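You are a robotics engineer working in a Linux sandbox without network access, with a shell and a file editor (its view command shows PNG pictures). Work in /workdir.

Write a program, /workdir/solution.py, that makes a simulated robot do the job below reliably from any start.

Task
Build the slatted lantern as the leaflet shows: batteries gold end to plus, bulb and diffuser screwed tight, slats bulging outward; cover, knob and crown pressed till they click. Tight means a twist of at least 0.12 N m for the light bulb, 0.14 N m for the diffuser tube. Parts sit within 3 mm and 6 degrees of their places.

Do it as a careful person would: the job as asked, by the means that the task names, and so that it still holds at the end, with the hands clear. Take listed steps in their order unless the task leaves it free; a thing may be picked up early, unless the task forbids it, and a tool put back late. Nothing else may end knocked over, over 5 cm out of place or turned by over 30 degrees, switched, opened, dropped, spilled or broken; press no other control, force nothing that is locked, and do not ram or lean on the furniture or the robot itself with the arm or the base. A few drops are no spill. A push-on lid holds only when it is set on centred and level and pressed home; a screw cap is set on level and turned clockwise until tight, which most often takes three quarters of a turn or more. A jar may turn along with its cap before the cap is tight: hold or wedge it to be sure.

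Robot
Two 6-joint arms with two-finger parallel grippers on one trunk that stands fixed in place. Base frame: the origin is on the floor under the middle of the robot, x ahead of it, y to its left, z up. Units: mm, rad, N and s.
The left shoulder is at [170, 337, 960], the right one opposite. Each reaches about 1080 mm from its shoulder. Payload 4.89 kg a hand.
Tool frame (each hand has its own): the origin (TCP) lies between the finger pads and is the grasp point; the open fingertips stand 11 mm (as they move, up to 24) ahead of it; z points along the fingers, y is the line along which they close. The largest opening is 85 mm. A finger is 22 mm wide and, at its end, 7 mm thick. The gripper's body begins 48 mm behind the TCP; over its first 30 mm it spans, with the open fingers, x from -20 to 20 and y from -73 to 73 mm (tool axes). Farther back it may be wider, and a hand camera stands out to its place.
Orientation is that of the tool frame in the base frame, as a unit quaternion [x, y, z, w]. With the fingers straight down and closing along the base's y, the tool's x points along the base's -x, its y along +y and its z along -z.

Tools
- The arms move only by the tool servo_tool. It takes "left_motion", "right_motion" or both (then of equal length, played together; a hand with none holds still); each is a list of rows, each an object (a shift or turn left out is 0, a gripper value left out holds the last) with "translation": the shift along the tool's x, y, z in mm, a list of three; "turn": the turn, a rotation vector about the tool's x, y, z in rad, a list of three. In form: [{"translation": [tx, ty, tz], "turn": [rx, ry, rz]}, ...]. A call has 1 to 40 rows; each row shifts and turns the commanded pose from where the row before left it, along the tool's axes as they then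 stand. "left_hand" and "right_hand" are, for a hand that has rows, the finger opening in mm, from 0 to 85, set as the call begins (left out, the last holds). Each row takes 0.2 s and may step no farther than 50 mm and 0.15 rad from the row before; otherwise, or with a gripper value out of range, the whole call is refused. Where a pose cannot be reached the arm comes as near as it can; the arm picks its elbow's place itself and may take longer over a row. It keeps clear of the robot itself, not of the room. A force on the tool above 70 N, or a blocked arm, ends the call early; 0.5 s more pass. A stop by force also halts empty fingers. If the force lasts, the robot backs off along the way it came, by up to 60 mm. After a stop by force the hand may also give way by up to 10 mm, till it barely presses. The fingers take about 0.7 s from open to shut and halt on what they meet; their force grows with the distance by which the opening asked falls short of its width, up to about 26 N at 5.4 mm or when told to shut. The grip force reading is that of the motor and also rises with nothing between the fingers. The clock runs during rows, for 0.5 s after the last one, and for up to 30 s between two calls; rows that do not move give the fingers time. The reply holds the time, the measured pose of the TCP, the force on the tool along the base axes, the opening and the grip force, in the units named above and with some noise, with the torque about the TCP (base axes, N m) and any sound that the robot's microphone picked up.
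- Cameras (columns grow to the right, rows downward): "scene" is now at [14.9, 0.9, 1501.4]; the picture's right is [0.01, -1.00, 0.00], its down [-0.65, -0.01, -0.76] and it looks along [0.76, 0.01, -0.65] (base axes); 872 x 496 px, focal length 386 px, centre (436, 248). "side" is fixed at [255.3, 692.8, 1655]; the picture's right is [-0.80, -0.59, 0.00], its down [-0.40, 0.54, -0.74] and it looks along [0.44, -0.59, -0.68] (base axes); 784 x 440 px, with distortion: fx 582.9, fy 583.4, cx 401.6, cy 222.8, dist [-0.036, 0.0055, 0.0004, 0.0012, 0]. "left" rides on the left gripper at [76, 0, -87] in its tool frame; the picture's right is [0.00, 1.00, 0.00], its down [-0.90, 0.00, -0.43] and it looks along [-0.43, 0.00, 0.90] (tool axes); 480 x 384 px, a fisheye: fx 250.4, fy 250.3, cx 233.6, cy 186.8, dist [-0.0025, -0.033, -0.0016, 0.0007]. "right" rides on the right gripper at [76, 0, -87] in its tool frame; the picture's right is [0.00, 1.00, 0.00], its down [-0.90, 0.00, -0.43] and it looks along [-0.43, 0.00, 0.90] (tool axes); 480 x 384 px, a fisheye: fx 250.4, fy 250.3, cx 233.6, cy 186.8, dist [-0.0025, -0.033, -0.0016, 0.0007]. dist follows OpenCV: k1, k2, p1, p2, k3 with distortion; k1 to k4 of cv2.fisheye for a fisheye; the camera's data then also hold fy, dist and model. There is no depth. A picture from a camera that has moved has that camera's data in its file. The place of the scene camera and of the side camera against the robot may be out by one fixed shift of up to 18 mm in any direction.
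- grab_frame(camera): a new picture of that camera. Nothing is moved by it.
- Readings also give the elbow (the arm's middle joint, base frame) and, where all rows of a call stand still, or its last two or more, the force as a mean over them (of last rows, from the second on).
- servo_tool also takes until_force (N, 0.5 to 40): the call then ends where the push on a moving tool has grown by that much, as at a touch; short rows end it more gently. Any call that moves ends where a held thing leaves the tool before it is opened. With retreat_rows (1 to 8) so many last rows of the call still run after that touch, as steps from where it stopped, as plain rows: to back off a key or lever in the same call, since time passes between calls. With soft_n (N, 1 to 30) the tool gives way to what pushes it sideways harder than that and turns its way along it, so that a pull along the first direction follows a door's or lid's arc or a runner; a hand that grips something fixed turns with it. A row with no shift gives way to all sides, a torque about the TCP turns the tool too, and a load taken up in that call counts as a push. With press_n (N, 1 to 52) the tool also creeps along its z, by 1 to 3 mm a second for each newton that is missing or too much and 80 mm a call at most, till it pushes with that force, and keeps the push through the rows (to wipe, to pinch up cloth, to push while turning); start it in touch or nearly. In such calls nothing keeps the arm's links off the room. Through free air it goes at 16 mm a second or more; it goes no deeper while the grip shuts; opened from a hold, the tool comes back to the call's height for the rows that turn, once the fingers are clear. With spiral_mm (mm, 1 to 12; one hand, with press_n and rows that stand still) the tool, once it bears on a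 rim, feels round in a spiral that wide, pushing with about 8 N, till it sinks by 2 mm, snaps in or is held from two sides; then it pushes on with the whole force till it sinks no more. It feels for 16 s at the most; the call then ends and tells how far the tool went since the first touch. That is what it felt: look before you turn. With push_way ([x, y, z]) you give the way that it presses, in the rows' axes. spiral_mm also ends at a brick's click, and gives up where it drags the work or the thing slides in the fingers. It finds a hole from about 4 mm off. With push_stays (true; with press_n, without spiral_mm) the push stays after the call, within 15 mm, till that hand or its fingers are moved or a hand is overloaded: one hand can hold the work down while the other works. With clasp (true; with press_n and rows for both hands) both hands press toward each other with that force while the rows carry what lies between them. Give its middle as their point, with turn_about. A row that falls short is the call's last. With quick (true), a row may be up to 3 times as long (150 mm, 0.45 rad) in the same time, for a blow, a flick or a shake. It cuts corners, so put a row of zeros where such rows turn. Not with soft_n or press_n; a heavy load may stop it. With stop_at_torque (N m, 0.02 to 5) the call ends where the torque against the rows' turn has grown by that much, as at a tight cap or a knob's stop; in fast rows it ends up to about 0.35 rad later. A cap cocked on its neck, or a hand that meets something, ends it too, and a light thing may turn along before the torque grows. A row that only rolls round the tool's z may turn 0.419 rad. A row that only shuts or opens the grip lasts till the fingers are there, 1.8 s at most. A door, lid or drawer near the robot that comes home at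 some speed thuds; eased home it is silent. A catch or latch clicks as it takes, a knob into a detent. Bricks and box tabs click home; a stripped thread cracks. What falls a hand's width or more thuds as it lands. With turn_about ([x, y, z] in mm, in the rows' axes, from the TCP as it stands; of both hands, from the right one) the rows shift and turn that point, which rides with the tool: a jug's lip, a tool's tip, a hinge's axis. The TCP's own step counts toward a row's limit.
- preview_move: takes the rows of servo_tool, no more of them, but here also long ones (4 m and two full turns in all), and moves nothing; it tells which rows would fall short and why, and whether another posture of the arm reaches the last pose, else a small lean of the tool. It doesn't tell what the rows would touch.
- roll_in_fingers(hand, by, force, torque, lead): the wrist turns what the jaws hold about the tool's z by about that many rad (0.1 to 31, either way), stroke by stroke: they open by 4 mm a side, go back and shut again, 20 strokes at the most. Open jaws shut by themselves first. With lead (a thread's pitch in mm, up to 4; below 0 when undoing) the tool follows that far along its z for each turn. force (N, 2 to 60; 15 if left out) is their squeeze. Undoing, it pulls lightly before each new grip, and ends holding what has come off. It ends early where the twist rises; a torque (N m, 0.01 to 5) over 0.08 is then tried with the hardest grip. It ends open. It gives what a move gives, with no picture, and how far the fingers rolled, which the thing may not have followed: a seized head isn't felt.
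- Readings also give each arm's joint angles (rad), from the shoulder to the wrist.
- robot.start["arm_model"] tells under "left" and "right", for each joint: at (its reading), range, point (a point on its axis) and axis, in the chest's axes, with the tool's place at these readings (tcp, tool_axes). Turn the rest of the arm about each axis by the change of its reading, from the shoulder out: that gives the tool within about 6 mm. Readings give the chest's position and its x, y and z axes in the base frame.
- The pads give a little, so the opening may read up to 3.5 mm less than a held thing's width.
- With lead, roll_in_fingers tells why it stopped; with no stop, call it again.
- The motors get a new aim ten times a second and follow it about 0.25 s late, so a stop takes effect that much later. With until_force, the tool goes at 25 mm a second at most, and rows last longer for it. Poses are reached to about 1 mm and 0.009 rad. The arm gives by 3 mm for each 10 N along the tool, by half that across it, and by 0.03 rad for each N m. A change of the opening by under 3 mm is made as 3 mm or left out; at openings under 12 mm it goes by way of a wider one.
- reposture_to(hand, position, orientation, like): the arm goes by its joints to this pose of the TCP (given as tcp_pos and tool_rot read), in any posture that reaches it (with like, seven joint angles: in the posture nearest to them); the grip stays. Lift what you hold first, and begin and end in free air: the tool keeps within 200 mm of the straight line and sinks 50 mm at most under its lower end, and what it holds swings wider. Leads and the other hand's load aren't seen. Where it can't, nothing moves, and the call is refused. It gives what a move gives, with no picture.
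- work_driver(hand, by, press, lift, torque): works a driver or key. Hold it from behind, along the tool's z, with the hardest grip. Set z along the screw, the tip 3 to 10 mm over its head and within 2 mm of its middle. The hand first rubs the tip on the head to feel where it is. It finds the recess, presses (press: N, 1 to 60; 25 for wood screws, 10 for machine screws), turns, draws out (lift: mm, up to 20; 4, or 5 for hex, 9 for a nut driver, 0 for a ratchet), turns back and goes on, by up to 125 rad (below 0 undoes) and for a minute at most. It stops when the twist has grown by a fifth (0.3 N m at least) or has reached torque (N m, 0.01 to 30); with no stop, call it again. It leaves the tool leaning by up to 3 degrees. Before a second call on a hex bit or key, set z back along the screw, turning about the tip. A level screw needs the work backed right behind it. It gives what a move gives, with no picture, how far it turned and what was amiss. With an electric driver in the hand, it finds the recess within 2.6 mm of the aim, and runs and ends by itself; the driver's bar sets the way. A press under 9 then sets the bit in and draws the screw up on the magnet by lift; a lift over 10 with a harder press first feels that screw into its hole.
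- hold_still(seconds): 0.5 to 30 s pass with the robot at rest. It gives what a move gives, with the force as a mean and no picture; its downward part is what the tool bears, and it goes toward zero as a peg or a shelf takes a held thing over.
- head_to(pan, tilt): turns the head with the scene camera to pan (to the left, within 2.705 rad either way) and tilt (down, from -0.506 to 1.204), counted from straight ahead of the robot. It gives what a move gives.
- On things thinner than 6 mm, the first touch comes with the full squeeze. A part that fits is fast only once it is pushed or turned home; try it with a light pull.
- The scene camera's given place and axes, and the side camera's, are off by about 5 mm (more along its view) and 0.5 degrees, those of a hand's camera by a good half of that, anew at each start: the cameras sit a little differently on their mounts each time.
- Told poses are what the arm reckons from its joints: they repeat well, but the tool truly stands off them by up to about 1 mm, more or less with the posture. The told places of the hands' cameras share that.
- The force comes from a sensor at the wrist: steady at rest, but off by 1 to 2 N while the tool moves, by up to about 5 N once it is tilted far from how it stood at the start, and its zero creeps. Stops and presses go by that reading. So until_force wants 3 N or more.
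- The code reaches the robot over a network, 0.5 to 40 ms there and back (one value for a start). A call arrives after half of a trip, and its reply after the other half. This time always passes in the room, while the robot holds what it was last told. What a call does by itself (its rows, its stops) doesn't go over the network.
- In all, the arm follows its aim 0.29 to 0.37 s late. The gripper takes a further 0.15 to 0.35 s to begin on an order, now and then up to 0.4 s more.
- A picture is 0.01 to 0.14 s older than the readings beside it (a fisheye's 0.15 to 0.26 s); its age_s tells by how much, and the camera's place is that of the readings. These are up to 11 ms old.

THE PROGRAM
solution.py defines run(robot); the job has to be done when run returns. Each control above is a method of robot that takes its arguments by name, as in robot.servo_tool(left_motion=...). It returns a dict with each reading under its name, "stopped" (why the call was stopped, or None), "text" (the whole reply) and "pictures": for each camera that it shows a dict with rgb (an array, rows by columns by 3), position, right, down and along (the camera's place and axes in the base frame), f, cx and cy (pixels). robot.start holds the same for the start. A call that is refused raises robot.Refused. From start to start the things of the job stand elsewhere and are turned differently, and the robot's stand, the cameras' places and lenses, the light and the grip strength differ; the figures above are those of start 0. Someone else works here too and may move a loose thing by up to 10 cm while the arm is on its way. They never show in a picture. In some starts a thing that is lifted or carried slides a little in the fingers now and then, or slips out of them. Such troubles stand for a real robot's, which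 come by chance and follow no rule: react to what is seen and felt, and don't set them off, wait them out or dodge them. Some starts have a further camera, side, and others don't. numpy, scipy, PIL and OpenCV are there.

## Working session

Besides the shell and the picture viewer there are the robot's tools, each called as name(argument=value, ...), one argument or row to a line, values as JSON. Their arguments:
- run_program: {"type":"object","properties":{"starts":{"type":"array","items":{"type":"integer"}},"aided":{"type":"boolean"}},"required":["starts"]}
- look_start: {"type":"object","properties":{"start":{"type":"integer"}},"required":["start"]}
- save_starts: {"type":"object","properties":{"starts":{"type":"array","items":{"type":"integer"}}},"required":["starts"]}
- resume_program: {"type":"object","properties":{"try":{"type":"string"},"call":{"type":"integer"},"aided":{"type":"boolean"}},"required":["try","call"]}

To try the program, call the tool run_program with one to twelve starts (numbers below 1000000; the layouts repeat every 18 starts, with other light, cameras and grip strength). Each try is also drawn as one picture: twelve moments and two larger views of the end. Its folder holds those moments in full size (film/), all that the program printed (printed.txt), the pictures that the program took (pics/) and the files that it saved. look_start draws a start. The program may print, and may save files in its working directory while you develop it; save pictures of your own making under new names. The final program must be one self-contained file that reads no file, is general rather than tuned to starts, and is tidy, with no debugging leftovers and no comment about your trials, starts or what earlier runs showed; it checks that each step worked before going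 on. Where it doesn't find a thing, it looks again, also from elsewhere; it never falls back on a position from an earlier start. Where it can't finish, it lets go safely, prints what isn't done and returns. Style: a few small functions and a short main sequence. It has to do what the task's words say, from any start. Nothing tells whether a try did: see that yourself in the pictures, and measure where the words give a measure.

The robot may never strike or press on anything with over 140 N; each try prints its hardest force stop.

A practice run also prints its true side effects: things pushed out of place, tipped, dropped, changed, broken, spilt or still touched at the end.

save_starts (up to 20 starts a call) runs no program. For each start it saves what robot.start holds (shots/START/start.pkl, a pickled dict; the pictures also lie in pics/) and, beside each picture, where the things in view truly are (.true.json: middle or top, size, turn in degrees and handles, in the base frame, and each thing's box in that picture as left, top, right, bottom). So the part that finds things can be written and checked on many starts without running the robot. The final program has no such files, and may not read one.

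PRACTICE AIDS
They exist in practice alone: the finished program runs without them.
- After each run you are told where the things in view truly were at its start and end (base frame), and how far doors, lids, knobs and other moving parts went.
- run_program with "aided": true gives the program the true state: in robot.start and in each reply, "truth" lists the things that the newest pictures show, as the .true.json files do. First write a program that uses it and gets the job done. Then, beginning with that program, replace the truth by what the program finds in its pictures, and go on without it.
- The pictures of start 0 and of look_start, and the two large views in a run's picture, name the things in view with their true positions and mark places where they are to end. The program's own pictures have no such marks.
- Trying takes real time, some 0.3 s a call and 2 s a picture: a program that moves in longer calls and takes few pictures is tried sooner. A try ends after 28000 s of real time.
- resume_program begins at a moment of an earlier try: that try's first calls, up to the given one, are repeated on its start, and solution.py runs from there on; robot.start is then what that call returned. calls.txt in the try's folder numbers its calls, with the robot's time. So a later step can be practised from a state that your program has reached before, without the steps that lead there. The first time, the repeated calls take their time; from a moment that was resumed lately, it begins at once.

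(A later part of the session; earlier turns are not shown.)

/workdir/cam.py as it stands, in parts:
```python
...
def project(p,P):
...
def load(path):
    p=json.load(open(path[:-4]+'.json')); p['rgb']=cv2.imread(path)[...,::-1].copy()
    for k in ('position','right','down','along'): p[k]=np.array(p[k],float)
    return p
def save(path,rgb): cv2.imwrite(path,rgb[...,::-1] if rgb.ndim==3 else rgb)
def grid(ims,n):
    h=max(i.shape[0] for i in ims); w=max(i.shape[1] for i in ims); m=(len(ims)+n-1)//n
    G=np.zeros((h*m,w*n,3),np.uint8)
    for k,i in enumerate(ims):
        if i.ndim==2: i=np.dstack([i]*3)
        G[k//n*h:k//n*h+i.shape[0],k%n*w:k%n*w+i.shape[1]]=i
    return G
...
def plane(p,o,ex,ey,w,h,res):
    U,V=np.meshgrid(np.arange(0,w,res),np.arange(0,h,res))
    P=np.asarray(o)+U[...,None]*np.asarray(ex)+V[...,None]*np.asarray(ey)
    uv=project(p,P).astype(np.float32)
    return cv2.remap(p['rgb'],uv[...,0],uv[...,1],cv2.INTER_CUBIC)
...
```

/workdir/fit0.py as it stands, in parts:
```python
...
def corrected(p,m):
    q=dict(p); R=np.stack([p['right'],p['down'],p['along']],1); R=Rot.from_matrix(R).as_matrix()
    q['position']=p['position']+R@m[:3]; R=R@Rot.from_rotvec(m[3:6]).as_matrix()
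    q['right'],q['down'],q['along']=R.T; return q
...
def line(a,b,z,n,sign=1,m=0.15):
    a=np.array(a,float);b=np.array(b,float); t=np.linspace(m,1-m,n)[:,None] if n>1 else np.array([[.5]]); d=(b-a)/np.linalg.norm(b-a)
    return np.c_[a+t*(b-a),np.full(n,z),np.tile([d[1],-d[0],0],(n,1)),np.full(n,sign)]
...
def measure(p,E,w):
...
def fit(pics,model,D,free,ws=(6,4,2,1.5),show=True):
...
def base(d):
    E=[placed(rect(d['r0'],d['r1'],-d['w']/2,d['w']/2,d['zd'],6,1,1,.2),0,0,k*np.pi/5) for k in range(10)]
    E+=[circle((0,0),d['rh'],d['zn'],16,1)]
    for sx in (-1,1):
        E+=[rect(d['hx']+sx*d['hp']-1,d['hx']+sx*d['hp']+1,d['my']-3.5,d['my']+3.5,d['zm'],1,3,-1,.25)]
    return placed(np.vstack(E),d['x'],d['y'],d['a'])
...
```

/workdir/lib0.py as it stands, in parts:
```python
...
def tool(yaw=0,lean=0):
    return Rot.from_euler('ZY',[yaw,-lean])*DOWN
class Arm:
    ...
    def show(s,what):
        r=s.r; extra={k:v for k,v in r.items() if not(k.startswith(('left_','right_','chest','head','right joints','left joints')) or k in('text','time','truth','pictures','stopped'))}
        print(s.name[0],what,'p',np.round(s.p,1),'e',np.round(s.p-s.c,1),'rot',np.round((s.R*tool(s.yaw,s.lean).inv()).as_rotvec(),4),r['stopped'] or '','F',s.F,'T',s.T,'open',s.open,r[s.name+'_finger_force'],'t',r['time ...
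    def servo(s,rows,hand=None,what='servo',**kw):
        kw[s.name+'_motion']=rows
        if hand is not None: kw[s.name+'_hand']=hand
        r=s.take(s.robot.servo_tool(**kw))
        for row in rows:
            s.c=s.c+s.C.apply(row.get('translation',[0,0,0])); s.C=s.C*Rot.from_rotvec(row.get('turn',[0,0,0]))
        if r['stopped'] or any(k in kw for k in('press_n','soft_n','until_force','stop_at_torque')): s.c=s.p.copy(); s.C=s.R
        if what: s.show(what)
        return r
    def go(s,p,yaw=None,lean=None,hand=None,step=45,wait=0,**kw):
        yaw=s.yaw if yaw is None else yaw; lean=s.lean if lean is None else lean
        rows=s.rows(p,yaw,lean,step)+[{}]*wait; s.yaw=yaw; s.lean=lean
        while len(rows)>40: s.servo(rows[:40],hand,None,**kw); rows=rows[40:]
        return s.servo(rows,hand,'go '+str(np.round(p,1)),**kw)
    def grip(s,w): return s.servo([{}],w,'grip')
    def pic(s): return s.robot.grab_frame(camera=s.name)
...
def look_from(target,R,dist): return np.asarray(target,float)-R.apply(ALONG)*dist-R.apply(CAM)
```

```bash
cd /workdir; d=$(ls -d runs/*|tail -1); cut -c1-125 $d/printed.txt | head -32; grep grip $d/printed.txt | cut -c100-; ls $d/pics | grep png | tr '\n' ' '
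```

```text
l go [ 500  450 1100] p [ 499.2  449.7 1100.1] e [-0.8 -0.3  0.1] rot [-0.004 -0.002  0.   ]  F [ 0.3 -0.4  0. ] T [0.06 0.03
r go [ 700 -100 1000] p [699.7 -99.4 999.7] e [-0.3  0.6 -0.3] rot [-0.004  0.    -0.   ]  F [ 0.  -0.2  0.4] T [ 0.06 -0.02 
r servo p [699.8 -99.8 999.7] e [-0.2  0.2 -0.3] rot [-0.002  0.    -0.   ]  F [ 0.3 -0.1  0.5] T [0.03 0.03 0.  ] open 85.3 
r servo p [699.8 -99.7 999.7] e [-0.2  0.3 -0.3] rot [-0.002  0.    -0.   ]  F [ 0.4 -0.1  0.3] T [0.03 0.02 0.  ] open 85.3 
r servo p [699.8 -99.8 999.7] e [-0.2  0.2 -0.3] rot [-0.002  0.    -0.   ]  F [ 0.4 -0.1  0.3] T [0.03 0.03 0.  ] open 85.3 
r servo p [699.8 -99.7 999.7] e [-0.2  0.3 -0.3] rot [-0.002  0.    -0.   ]  F [-0.1 -0.1  0.2] T [ 0.03 -0.04  0.  ] open 85
r servo p [699.8 -99.7 999.7] e [-0.2  0.3 -0.3] rot [-0.002  0.    -0.   ]  F [ 0.4 -0.1  0.2] T [0.03 0.04 0.  ] open 85.3 
r servo p [699.8 -99.7 999.7] e [-0.2  0.3 -0.3] rot [-0.002  0.    -0.   ]  F [ 0.3 -0.4  0.2] T [0.08 0.02 0.  ] open 85.3 
r hold p [699.8 -99.7 999.7] e [-0.2  0.3 -0.3] rot [-0.002  0.    -0.   ]  F [ 0.3 -0.5  0.2] T [0.08 0.02 0.  ] open 85.3 0
r go [ 700.5 -100.  1000. ] p [700.7 -99.9 999.9] e [ 0.2  0.1 -0.1] rot [-0.002  0.    -0.   ]  F [0.1 0.  0.1] T [ 0.02  0.
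r go [ 701. -100. 1000.] p [700.6 -99.9 999.8] e [-0.4  0.1 -0.2] rot [-0.002  0.    -0.   ]  F [ 0.2  0.  -0.3] T [ 0.01  0.
r go [ 701.   -99.5 1000. ] p [700.6 -99.9 999.8] e [-0.4 -0.4 -0.2] rot [-0.002  0.    -0.   ]  F [ 0.2  0.1 -0.1] T [-0.01 
r go [ 701.  -99. 1000.] p [700.7 -98.8 999.8] e [-0.3  0.2 -0.2] rot [-0.002  0.    -0.   ]  F [ 0.2  0.2 -0.2] T [-0.01  0.
r go [701.  -99.  999.5] p [700.7 -98.8 999.7] e [-0.3  0.2  0.2] rot [-0.002  0.    -0.   ]  F [ 0.1  0.2 -0.3] T [-0.02 -0.
r go [701. -99. 999.] p [700.5 -98.6 998.8] e [-0.5  0.4 -0.2] rot [-0.002  0.    -0.   ]  F [0.7 0.3 0.4] T [-0.03  0.06 -0.
r go [735.  -43.  868.6] p [734.7 -42.5 868.1] e [-0.3  0.5 -0.5] rot [-0.002  0.    -0.002]  F [-0.1  0.5  0. ] T [-0.07 -0.
r go [772.2 -43.  865.1] p [772.5 -42.7 865.1] e [ 0.3  0.3 -0. ] rot [0.0024 0.0007 0.0016]  F [ 0.2 -0.5 -0.5] T [ 0.05  0.
r go [699.3 -43.  857.3] p [699.3 -42.9 856.6] e [-0.   0.1 -0.7] rot [0.     0.0013 0.    ]  F [ 0.4  1.6 -0.4] T [-0.17  0.
r go [741.4 -52.3 868.6] p [741.4 -52.  868.5] e [ 0.   0.3 -0.1] rot [ 0.0011 -0.0016 -0.0046]  F [-0.2  0.5 -0.4] T [-0.09 
r go [752.4 -49.8 868.6] p [752.1 -50.1 868.2] e [-0.3 -0.3 -0.4] rot [-0.0019  0.0007  0.0006]  F [-0.7  0.6 -0.1] T [-0.09 
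r go [746.9 -15.8 865.1] p [747.  -15.6 864.8] e [ 0.1  0.2 -0.3] rot [0.001  0.0001 0.    ]  F [-0.4 -0.8 -1. ] T [ 0.08 -0.
r go [741.4 -33.7 868.6] p [741.6 -33.3 868.9] e [0.2 0.4 0.3] rot [ 0.0017 -0.0011  0.0018]  F [ 0.2  0.5 -0.2] T [-0.07  0.
r go [746.3 -61.1 867.4] p [746.8 -60.9 867.8] e [0.5 0.2 0.4] rot [-0.0019  0.0038 -0.0016]  F [ 0.7  1.1 -0.2] T [-0.15  0.
r go [790.5 -44.  839.2] p [788.2 -44.7 840. ] e [-2.3 -0.7  0.8] rot [ 0.0017 -0.0066 -0.0577]  F [ 0.  -0.4 -0.6] T [ 0.03 
r go [685.7 -20.  804.2] p [684.7 -15.6 804.5] e [-1.   4.4  0.3] rot [ 0.0017 -0.0066 -0.0577]  F [ 0.6 -0.9 -0.1] T [ 0.13 
r go [651.7 -20.  814.7] p [650.6 -13.  814.7] e [-1.1  7.   0. ] rot [-0.0027 -0.0053 -0.049 ]  F [ 0.4  0.9 -0.3] T [-0.1  
r go [590.2 -40.  818.1] p [588.2 -30.  817.7] e [-2.  10.  -0.4] rot [-0.0025 -0.0049 -0.0501]  F [ 1.9  1.5 -1. ] T [-0.08 
r go [ 560 -200  900] p [ 549.3 -188.   899. ] e [-10.7  12.   -1. ] rot [-0.0007 -0.0049 -0.0492]  F [ 1.2  1.7 -1.3] T [-0.
r go [ 590.2 -230.   808.1] p [ 578.5 -219.6  807.7] e [-11.7  10.4  -0.4] rot [-0.0043 -0.0049 -0.0509]  F [ 1.1  2.1 -0.5] 
r go [ 599.7 -380.   798.6] p [ 580.3 -370.1  798. ] e [-19.4   9.9  -0.6] rot [ 0.0029 -0.0049 -0.0519]  F [ 1.   1.4 -1.6] 
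r go [ 600 -380  950] p [ 579.6 -370.2  949.7] e [-20.4   9.8  -0.3] rot [ 0.002 -0.01  -0.052]  F [-0.2  0.2 -0.7] T [-0.03 
r go [ 685.7 -414.   794.2] p [ 664.  -408.4  793.6] e [-21.7   5.6  -0.6] rot [ 0.0006 -0.0046 -0.0534]  F [ 0.3 -1.  -0.2] 
] T [ 0.01  0.04 -0.03] open 85.3 0.0 t 77.8 
] T [ 0.02  0.04 -0.03] open 60.5 0.0 t 80.4 
] T [-0.02  0.1  -0.02] open 40.3 0.1 t 82.7 
] T [-0.03  0.08 -0.03] open 20.4 0.1 t 85.1 
] T [ 0.01  0.06 -0.03] open 8.4 0.0 t 87.5 
] T [-0.05  0.11 -0.03] open 0.0 26.7 t 89.8 
000_left.png 000_right.png 000_scene.png 000_side.png 020_right.png 022_right.png 025_right.png 027_right.png 030_right.png 032_right.png 035_right.png 037_right.png 040_right.png 042_right.png 044_right.png 047_right.png 050_right.png 053_right.png 056_right.png 059_right.png 061_right.png 063_right.png 066_right.png 071_right.png 074_right.png 077_right.png 081_right.png 084_right.png 088_right.png 093_left.png 095_left.png 097_left.png 100_left.png 102_left.png 105_left.png 107_left.png 111_left.png 114_left.png 116_left.png 
```

```bash
cd /workdir
cat > t1.py <<'E'
from fit0 import *
pics=[load(f'runs/004_start1/pics/{n:03d}_right.png') for n in (20,22,25,27,30,32,35,37,40,44)]
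D=pickle.load(open('D1.pkl','rb'))
D,m=fit(pics,base,D,list(D),(4,3,2,1.5,1.5))
pickle.dump(D,open('D2.pkl','wb'))
def per(pics,D,m):
  for p in pics:
    q=corrected(p,m)
    E=base(D); u,n,ok=measure(q,E,2); r=((u-project(q,E[:,:3]))*n).sum(1)
    s=least_squares(lambda t:(r-n@t)[ok],[0,0],loss='cauchy',f_scale=.3); print(ok.sum(),s.x.round(2),np.median(abs(s.fun)).round(2),end=' | ')
  print()
per(pics,D,m)
pics=[load(f'runs/004_start1/pics/{n:03d}_left.png') for n in (93,95,97,100,102,105,107)]
M=['m%d'%i for i in range(6)]
DL=dict(D,**{k:0 for k in M})
DL,m=fit(pics,base,DL,M,(7,6,4,3))
DL,m=fit(pics,base,DL,list(D),(4,3,2,1.5,1.5))
pickle.dump(DL,open('D2L.pkl','wb'))
per(pics,DL,m)
E
python3 t1.py
```

```text
n 1614 mad 0.243 {'x': 758.93, 'y': -42.85, 'a': -0.0639, 'r0': 46.47, 'r1': 67.32, 'w': 5.75, 'zd': 777.48, 'rh': 7.09, 'zn': 807.68, 'hx': -109.29, 'hp': 8.85, 'my': 36.84, 'zm': 763.53, 'm0': 2.43, 'm1': 0.89, 'm2': -2.1, 'm3': -0.0019, 'm4': 0.0039, 'm5': -0.0041}
172 [0.05 0.09] 0.15 | 172 [-0.03 -0.02] 0.23 | 161 [0.17 0.  ] 0.27 | 172 [-0.04 -0.25] 0.21 | 172 [0.1  0.11] 0.23 | 164 [-0.11  0.22] 0.19 | 172 [0.25 0.09] 0.21 | 172 [-0.14  0.07] 0.2 | 151 [-0.49 -1.37] 0.33 | 147 [ 0.12 -0.04] 0.23 | 
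n 1193 mad 0.522 {'m0': 3.1, 'm1': 0.23, 'm2': -9.1, 'm3': -0.004, 'm4': -0.0047, 'm5': -0.0003}
n 1173 mad 0.208 {'x': 754.73, 'y': -42.91, 'a': -0.0631, 'r0': 34.16, 'r1': 49.74, 'w': 4.42, 'zd': 775.92, 'rh': 5.29, 'zn': 798.0, 'hx': -80.39, 'hp': 6.51, 'my': 26.25, 'zm': 765.57, 'm0': 1.31, 'm1': 0.24, 'm2': 54.48, 'm3': -0.0006, 'm4': -0.001, 'm5': -0.0005}
170 [0.19 0.21] 0.15 | 170 [-0.16 -0.24] 0.22 | 159 [-0.13  0.07] 0.18 | 170 [ 0.12 -0.19] 0.17 | 166 [-0.08 -0.09] 0.17 | 170 [-0.1   0.32] 0.21 | 170 [ 0.05 -0.  ] 0.17 | 
```

```bash
cd /workdir; cat > t1.py <<'E'
from fit0 import *
D=pickle.load(open('D2.pkl','rb')); m=np.array([D['m%d'%i] for i in range(6)])
P={n:corrected(load(f'runs/004_start1/pics/{n:03d}_right.png'),m) for n in (47,50,53,56,59,61,63,66)}
def gridl(im,u0,v0,res,su,sv,step=10):
    h,w=im.shape[:2]; im=im.copy(); ov=im.copy()
    for k in range(-200,200):
        u=(k*step-u0)*su/res
        if 0<=u<w:
            cv2.line(ov,(int(u),0),(int(u),h),(255,255,0),1)
            if k%2==0: cv2.putText(im,str(k*step),(int(u)-14,12),0,.4,(255,255,255),1)
        v=(k*step-v0)*sv/res
        if 0<=v<h:
            cv2.line(ov,(0,int(v)),(w,int(v)),(255,255,0),1); cv2.putText(im,str(k*step),(0,int(v)+4),0,.4,(255,255,255),1)
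    return cv2.addWeighted(im,.85,ov,.15,0)
res=.25
ims=[gridl(plane(P[66],[720,-230,900],[1,0,0],[0,0,-1],160,170,res),720,900,res,1,-1),
 gridl(plane(P[53],[797,-305,900],[0,-1,0],[0,0,-1],160,170,res),-305,900,res,-1,-1),
 gridl(plane(P[61],[880,-305,758],[0,-1,0],[-1,0,0],160,170,res),-305,880,res,-1,-1),
 gridl(plane(P[59],[750,-190,758],[0,-1,0],[-1,0,0],160,170,res),-190,750,res,-1,-1),]
DL=pickle.load(open('D2L.pkl','rb')); ml=np.array([3.1,.23,-2,-.004,-.0047,0])
p=corrected(load('runs/004_start1/pics/114_left.png'),ml)
im=plane(p,[600,277,900],[1,0,0],[0,0,-1],160,170,res); im=np.clip(im*1.8,0,255).astype(np.uint8)
ims.append(gridl(im,600,900,res,1,-1))
R=Rot.from_euler('z',D['a']).as_matrix()
ims.append(gridl(plane(P[47],np.array([D['x'],D['y'],0])+R@[-109,80,830],R@[0,-1,0],[0,0,-1],160,100,res),80,830,res,-1,-1))
save('v/a.png',grid(ims,3))
E
python3 t1.py
```

```text
(no output)
```

View /workdir/v/a.png

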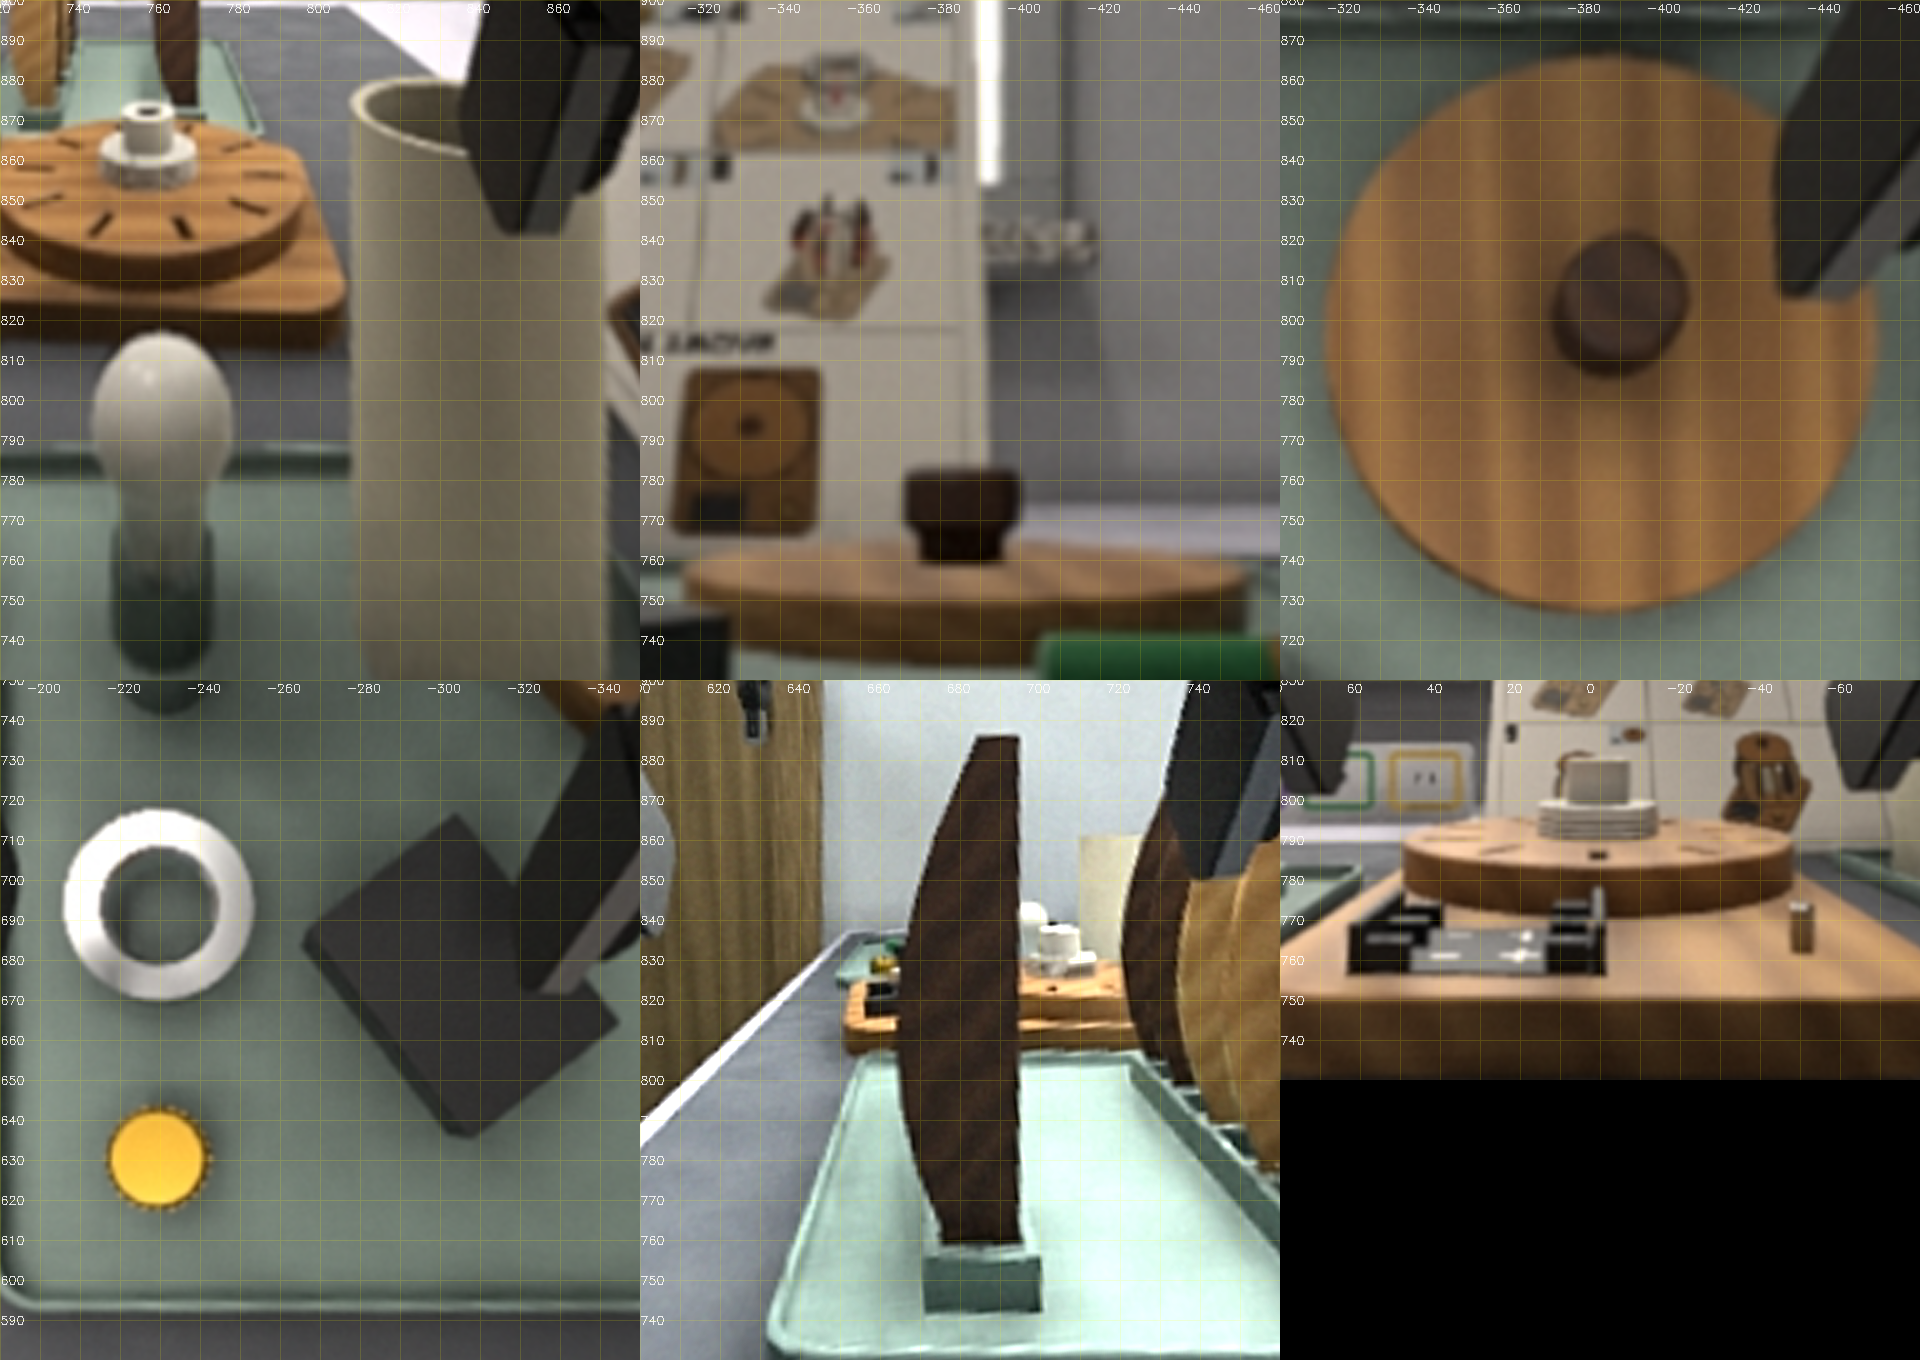

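```bash
cd /workdir; python3 - <<'E'
s=open('lib0.py').read()
s=s.replace("if r['stopped'] or any(","if r['stopped'] or 'out of reach' in r['text'] or any(")
s=s.replace("print(s.name[0],what,","if not QUIET: print(s.name[0],what,").replace("DOWN=","QUIET=False\nDOWN=",1)
open('lib0.py','w').write(s)
E
cat lib0.py > solution.py; cat >> solution.py <<'E'
def run(robot):
    L=Arm(robot,'left'); R=Arm(robot,'right')
    L.go([500,450,1100])
    R.go([700,-100,1000])
    for p in ([760,-44,1020],[700,-144,940],[700,56,940],[640,-44,900],[800,-44,900],[760,-44,850],[700,-44,840],[690,-20,815]):
        R.go(p,0,0,wait=4); R.pic()
    R.go([690,-100,950])
    R.go([790,-230,950],0,0,wait=4); R.pic()
    R.go([830,-230,950],0,0,wait=4); R.pic()
    R.go([830,-330,950],0,0,wait=4); R.pic()
    L.go(look_from([600,-60,1020],tool(-1.57,1.1),170),-1.57,1.1)
    parts=[('batt',[629,-414,771],1.57,34),('knob',[630,-230,773],0,45),('cover',[674,-304,772.5],np.radians(38),66),('ring',[693,-230,768.5],0,70),('bulb',[761,-230,803],0,56),('tube',[836,-230,860],0,85),('crown',[797,-384,786],0,50),]
    for name,p,yaw,w in parts:
        print(name); p=np.array(p,float)
        R.go([p[0],p[1],950 if name!='tube' else 980],yaw,0,hand=w); R.go(p+[0,0,20]); R.go(p,step=10,wait=2); R.pic(); R.grip(0); R.pic()
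        R.go(p+[0,0,30],step=10,wait=2); R.go([p[0],p[1],1000],wait=3); R.pic()
        ext={'tube':115,'bulb':55}.get(name,25)
        R.go([600,-200,1020],1.57,0)
        R.go([600,-60-ext,1020],1.57,0.3,wait=3); L.pic()
        R.go([600,-60-ext,1020],1.57,1.57,wait=3); L.pic()
        R.go([600,-200,1020],1.57,0)
        R.go([p[0],p[1],1000],yaw,0); R.go(p+[0,0,25]); R.go(p+[0,0,.5],step=5); R.grip(w); R.go([p[0],p[1],950])
    R.go([500,-400,1000],0,0)
E
```

```text
(no output)
```

run_program(
  starts=[1],
)

```text
start 1: the program crashed; ended at 236 s after 162 calls; force stops 0; side effects: none; picture: runs/005_start1/film.png
truly, at the start (base frame, mm): lantern base middle [730.0, -42.0, 773.0], turned -94.0 degrees; pale slat middle [779.0, 277.0, 816.0], turned 180.0 degrees; dark slat middle [779.0, 147.0, 816.0], turned -180.0 degrees; pale slat middle [779.0, 235.0, 816.0], turned -180.0 degrees; dark slat middle [779.0, 103.0, 816.0], turned -180.0 degrees; pale slat middle [779.0, 191.0, 816.0], turned -180.0 degrees; dark slat middle [679.0, 277.0, 816.0], turned 180.0 degrees; pale slat middle [679.0, 189.0, 816.0], turned 180.0 degrees; dark slat middle [679.0, 235.0, 816.0], turned -180.0 degrees; pale slat middle [679.0, 103.0, 816.0], turned -180.0 degrees; dark slat middle [679.0, 145.0, 816.0], turned 180.0 degrees; reflector ring middle [693.0, -230.0, 750.0], turned -90.0 degrees; lantern battery middle [679.0, -414.0, 751.0], turned -90.0 degrees; lantern battery middle [629.0, -414.0, 751.0], turned -90.0 degrees; battery cover middle [674.0, -304.0, 754.0], turned 38.0 degrees; dimmer knob middle [630.0, -230.0, 752.0], turned -90.0 degrees
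truly, at the end (base frame, mm): lantern base middle [730.0, -42.0, 773.0], turned -94.0 degrees; pale slat middle [779.0, 277.0, 816.0], turned 180.0 degrees; dark slat middle [779.0, 147.0, 816.0], turned -180.0 degrees; pale slat middle [779.0, 235.0, 816.0], turned -180.0 degrees; dark slat middle [779.0, 103.0, 816.0], turned -180.0 degrees; pale slat middle [779.0, 191.0, 816.0], turned -180.0 degrees; dark slat middle [679.0, 277.0, 816.0], turned 180.0 degrees; pale slat middle [679.0, 189.0, 816.0], turned 180.0 degrees; dark slat middle [679.0, 235.0, 816.0], turned -180.0 degrees; pale slat middle [679.0, 103.0, 816.0], turned -180.0 degrees; dark slat middle [679.0, 145.0, 816.0], turned 180.0 degrees; reflector ring middle [694.0, -261.0, 750.0], turned -88.0 degrees; lantern battery middle [679.0, -416.0, 751.0], turned -90.0 degrees; lantern battery middle [629.0, -429.0, 751.0], turned -90.0 degrees; battery cover middle [692.0, -326.0, 754.0], turned 39.0 degrees; dimmer knob middle [630.0, -243.0, 752.0], turned -96.0 degrees
 [-0.04   0.002  0.   ]  F [0.3 0.1 0.1] T [-0.01  0.04  0.01] open 50.4 0.1 t 219.1 
r go [ 797. -384.  786.] p [ 796.8 -393.7  798.9] e [-0.2 -9.7 12.9] rot [-0.04  0.    0.  ]  F [0.2 0.7 0.1] T [-0.09  0.02  0.02] open 50.4 0.0 t 220.6 
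r grip p [ 796.8 -393.7  799.2] e [-0.2 -9.7 13.2] rot [-0.042  0.     0.   ]  F [0.1 0.2 0.2] T [-0.11  0.    0.02] open 27.5 32.6 t 221.8 
r go [ 797. -384.  816.] p [ 796.3 -392.6  828.7] e [-0.7 -8.6 12.7] rot [-0.04  0.    0.  ]  F [ 0.   0.4 -1.5] T [-0.05  0.   -0.02] open 27.5 32.7 t 223.5 
r go [ 797. -384. 1000.] p [ 796.7 -384.7 1012.6] e [-0.3 -0.7 12.6] rot [-0.04  0.    0.  ]  F [-0.4  0.1 -1.1] T [ 0.01 -0.07 -0.02] open 27.5 32.6 t 225.8 
r go [ 600 -200 1020] p [ 599.4 -200.4 1025.5] e [-0.6 -0.4  5.5] rot [-0.0438  0.0043  0.0008]  F [ 0.6  0.1 -0.8] T [ 0.02  0.08 -0.01] open 26.9 32.8 t 228.9 
r go [ 600  -85 1020] p [ 599.3  -85.4 1021.4] e [-0.7 -0.4  1.4] rot [-0.0392 -0.0002  0.0022]  F [0.5 0.5 0.1] T [-0.11  0.07  0.01] open 26.9 33.1 t 230.8 
r go [ 600  -85 1020] p [ 599.5  -86.2 1020.6] e [-0.5 -1.2  0.6] rot [-0.0402 -0.003   0.0038]  F [ 4.   0.4 -1.4] T [0.01 0.02 0.58] open 26.9 32.6 t 234.3 
r go [ 600 -200 1020] p [ 599.3 -119.3 1022.1] e [0. 0. 0.] rot [1.0799 0.0011 0.0022] stopped in row 4 (right hand): the held thing left the tool; the commanded pose is now the measured one F [3.4 1.7 0.6] T [-0.17  0.23  0.45] open 0.0 26.6 t 235.8 {'stopped in row 4 (right hand)': 'the held thing left the tool; the commanded pose is now the measured one'}
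Traceback (most recent call last):
  File "solution.py", line 66, in run
    R.go([p[0],p[1],1000],yaw,0); R.go(p+[0,0,25]); R.go(p+[0,0,.5],step=5); R.grip(w); R.go([p[0],p[1],950])
    ~~~~^^^^^^^^^^^^^^^^^^^^^^^^
  File "solution.py", line 38, in go
    return s.servo(rows,hand,'go '+str(np.round(p,1)),**kw)
           ~~~~~~~^^^^^^^^^^^^^^^^^^^^^^^^^^^^^^^^^^^^^^^^^
  File "solution.py", line 28, in servo
    r=s.take(s.robot.servo_tool(**kw))
             ~~~~~~~~~~~~~~~~~~^^^^^^
Refused: row 1 steps farther than a row can; nothing moved
```

```bash
cd /workdir; d=$(ls -d runs/*|tail -1); grep -E "^r grip|^[a-z]*$|reach|stop" $d/printed.txt | cut -c1-220; ls $d/pics | grep png | tr '\n' ' '
```

```text
batt
r grip p [ 629.2 -414.5  771.3] e [ 0.2 -0.5  0.3] rot [ 0.0028 -0.0057  0.0036]  F [-0.2  0.1  0.2] T [-0.04 -0.05  0.  ] open 13.7 32.9 t 38.5 
r grip p [ 629.  -424.1  784.4] e [ -0.  -10.1  12.9] rot [-0.0382 -0.0014  0.0008]  F [0.1 0.4 0.6] T [-0.04  0.01  0.  ] open 34.4 0.1 t 59.3 
knob
r grip p [ 629.7 -240.8  779.4] e [ -0.3 -10.8   6.4] rot [-0.036 -0.002  0.004]  F [-0.2  0.3  0.2] T [-0.02 -0.01  0.  ] open 25.2 32.7 t 68.8 
r grip p [ 630.  -240.3  779.9] e [  0.  -10.3   6.4] rot [-0.042  0.002  0.006]  F [0.  0.4 0.7] T [-0.02  0.01  0.  ] open 45.1 0.0 t 92.2 
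cover
r grip p [ 674.1 -312.9  788.4] e [ 0.1 -8.9 15.9] rot [-0.0335 -0.001   0.003 ]  F [-3.6  3.2 15.2] T [0.1  0.03 0.04] open 0.0 22.9 t 100.2 
r go [ 674.  -304.   802.5] p [ 674.2 -312.9  810.4] e [0. 0. 0.] rot [-0.0393  0.0034  0.0012] stopped in row 4 (right hand): the held thing left the tool; the commanded pose is now the measured one F [ 0.1 -0.3 -1.2] T
r grip p [ 673.3 -313.6  787.8] e [-0.7 -9.6 14.8] rot [-0.0373 -0.0023 -0.0014]  F [-0.2  0.8 -0.1] T [-0.11 -0.01 -0.01] open 66.8 0.0 t 122.0 
ring
r grip p [ 693.4 -238.9  780.5] e [ 0.4 -8.9 12. ] rot [-0.038 -0.004  0.   ]  F [-1.   3.7 11.6] T [ 0.02  0.06 -0.03] open 0.0 25.2 t 129.8 
r grip p [ 692.9 -240.4  780.6] e [ -0.1 -10.4  11.6] rot [-0.04  -0.002  0.002]  F [-0.1  0.6  0.4] T [-0.08  0.    0.  ] open 70.8 0.0 t 154.1 
bulb
r grip p [ 761.1 -238.6  810.2] e [ 0.1 -8.6  7.2] rot [-0.038 -0.002  0.002]  F [0.1 2.3 1.5] T [0.07 0.   0.  ] open 34.0 32.7 t 161.7 
r grip p [ 760.3 -238.9  809.9] e [-0.7 -8.9  6.4] rot [-0.042  0.004  0.   ]  F [-0.2  0.2  0.2] T [-0.02 -0.03  0.02] open 56.1 0.1 t 184.7 
tube
r grip p [ 835.5 -236.   866.9] e [-0.5 -6.   6.9] rot [-0.038  0.     0.   ]  F [0.4 0.2 0.5] T [0.03 0.08 0.  ] open 56.5 32.6 t 192.8 
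r grip p [ 836.  -236.4  867.5] e [ 0.  -6.4  7. ] rot [-0.04  0.    0.  ]  F [0.5 0.  0. ] T [0.   0.1  0.01] open 85.3 0.0 t 215.1 
crown
r grip p [ 796.8 -393.7  799.2] e [-0.2 -9.7 13.2] rot [-0.042  0.     0.   ]  F [0.1 0.2 0.2] T [-0.11  0.    0.02] open 27.5 32.6 t 221.8 
r go [ 600 -200 1020] p [ 599.3 -119.3 1022.1] e [0. 0. 0.] rot [1.0799 0.0011 0.0022] stopped in row 4 (right hand): the held thing left the tool; the commanded pose is now the measured one F [3.4 1.7 0.6] T [-0.17  0.2
000_left.png 000_right.png 000_scene.png 000_side.png 005_right.png 007_right.png 009_right.png 012_right.png 014_right.png 016_right.png 019_right.png 021_right.png 025_right.png 027_right.png 029_right.png 036_right.png 038_right.png 042_right.png 045_left.png 048_left.png 060_right.png 062_right.png 066_right.png 070_left.png 073_left.png 085_right.png 088_right.png 091_right.png 095_left.png 097_left.png 109_right.png 112_right.png 115_right.png 119_left.png 121_left.png 133_right.png 135_right.png 139_right.png 142_left.png 145_left.png 156_right.png 158_right.png 162_right.png 165_left.png 167_left.png 179_right.png 181_right.png 184_right.png 188_left.png 190_left.png 
```

```bash
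cd /workdir; d=runs/005_start1; grep -A13 "^batt" $d/printed.txt | cut -c1-330 | tail -8; python3 -c "
from cam import *
d='runs/005_start1/pics/'
ims=[]
for n in ('048_left','073_left','145_left','167_left','188_left','190_left','042_right','139_right','162_right'):
    p=load(d+n+'.png'); im=p['rgb'][60:320,110:370]
    if 'left' in n: im=im[::-1,::-1]
    ims.append(cv2.resize(np.clip(im*1.4,0,255).astype(np.uint8),None,fx=2.2,fy=2.2,interpolation=cv2.INTER_CUBIC))
save('v/a.png',grid(ims,3))
"
```

```text
r go [ 629. -414. 1000.] p [ 628.8 -414.2 1000. ] e [-0.2 -0.2  0. ] rot [0.0042 0.0042 0.0036]  F [ 0.1  0.2 -0.8] T [-0.04  0.01 -0.02] open 13.7 33.4 t 42.4 
r go [ 600 -200 1020] p [ 599.6 -199.1 1019.9] e [-0.4  0.9 -0.1] rot [-0.0014  0.0014  0.0036]  F [ 0.7  0.5 -0.6] T [-0.04  0.08 -0.01] open 13.7 32.8 t 44.3 
r go [ 600  -85 1020] p [ 599.2  -85.  1019.8] e [-0.8 -0.  -0.2] rot [ 0.001  -0.      0.0008]  F [1.1 0.5 0. ] T [-0.08  0.16  0.04] open 13.7 32.8 t 46.1 
r go [ 600  -85 1020] p [ 599.6  -85.  1020.3] e [-0.4 -0.   0.3] rot [-0.0372 -0.002   0.0008]  F [ 3.8  0.1 -0.9] T [0.11 0.04 0.56] open 13.7 33.0 t 49.6 
r go [ 600 -200 1020] p [ 599.7 -200.3 1025. ] e [-0.3 -0.3  5. ] rot [-0.0396 -0.0028  0.0008]  F [ 0.2  0.3 -0.5] T [-0.03  0.04 -0.02] open 13.7 33.1 t 52.8 
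r go [ 629. -414. 1000.] p [ 628.9 -415.1 1013.1] e [-0.1 -1.1 13.1] rot [-0.0382 -0.0014  0.0008]  F [ 0.2  0.4 -0.9] T [-0.04  0.06 -0.01] open 13.7 33.1 t 54.5 
r go [ 629. -414.  796.] p [ 628.5 -422.9  809.3] e [-0.5 -8.9 13.3] rot [-0.0382 -0.0014  0.0008]  F [-0.2  0.6 -0.1] T [-0.07 -0.04  0.  ] open 13.7 32.9 t 56.2 
r go [ 629.  -414.   771.5] p [ 629.3 -424.4  785.3] e [  0.3 -10.4  13.8] rot [-0.0382 -0.0014  0.0008]  F [0.1 0.4 0.2] T [-0.03  0.    0.  ] open 13.7 33.0 t 57.9 
```

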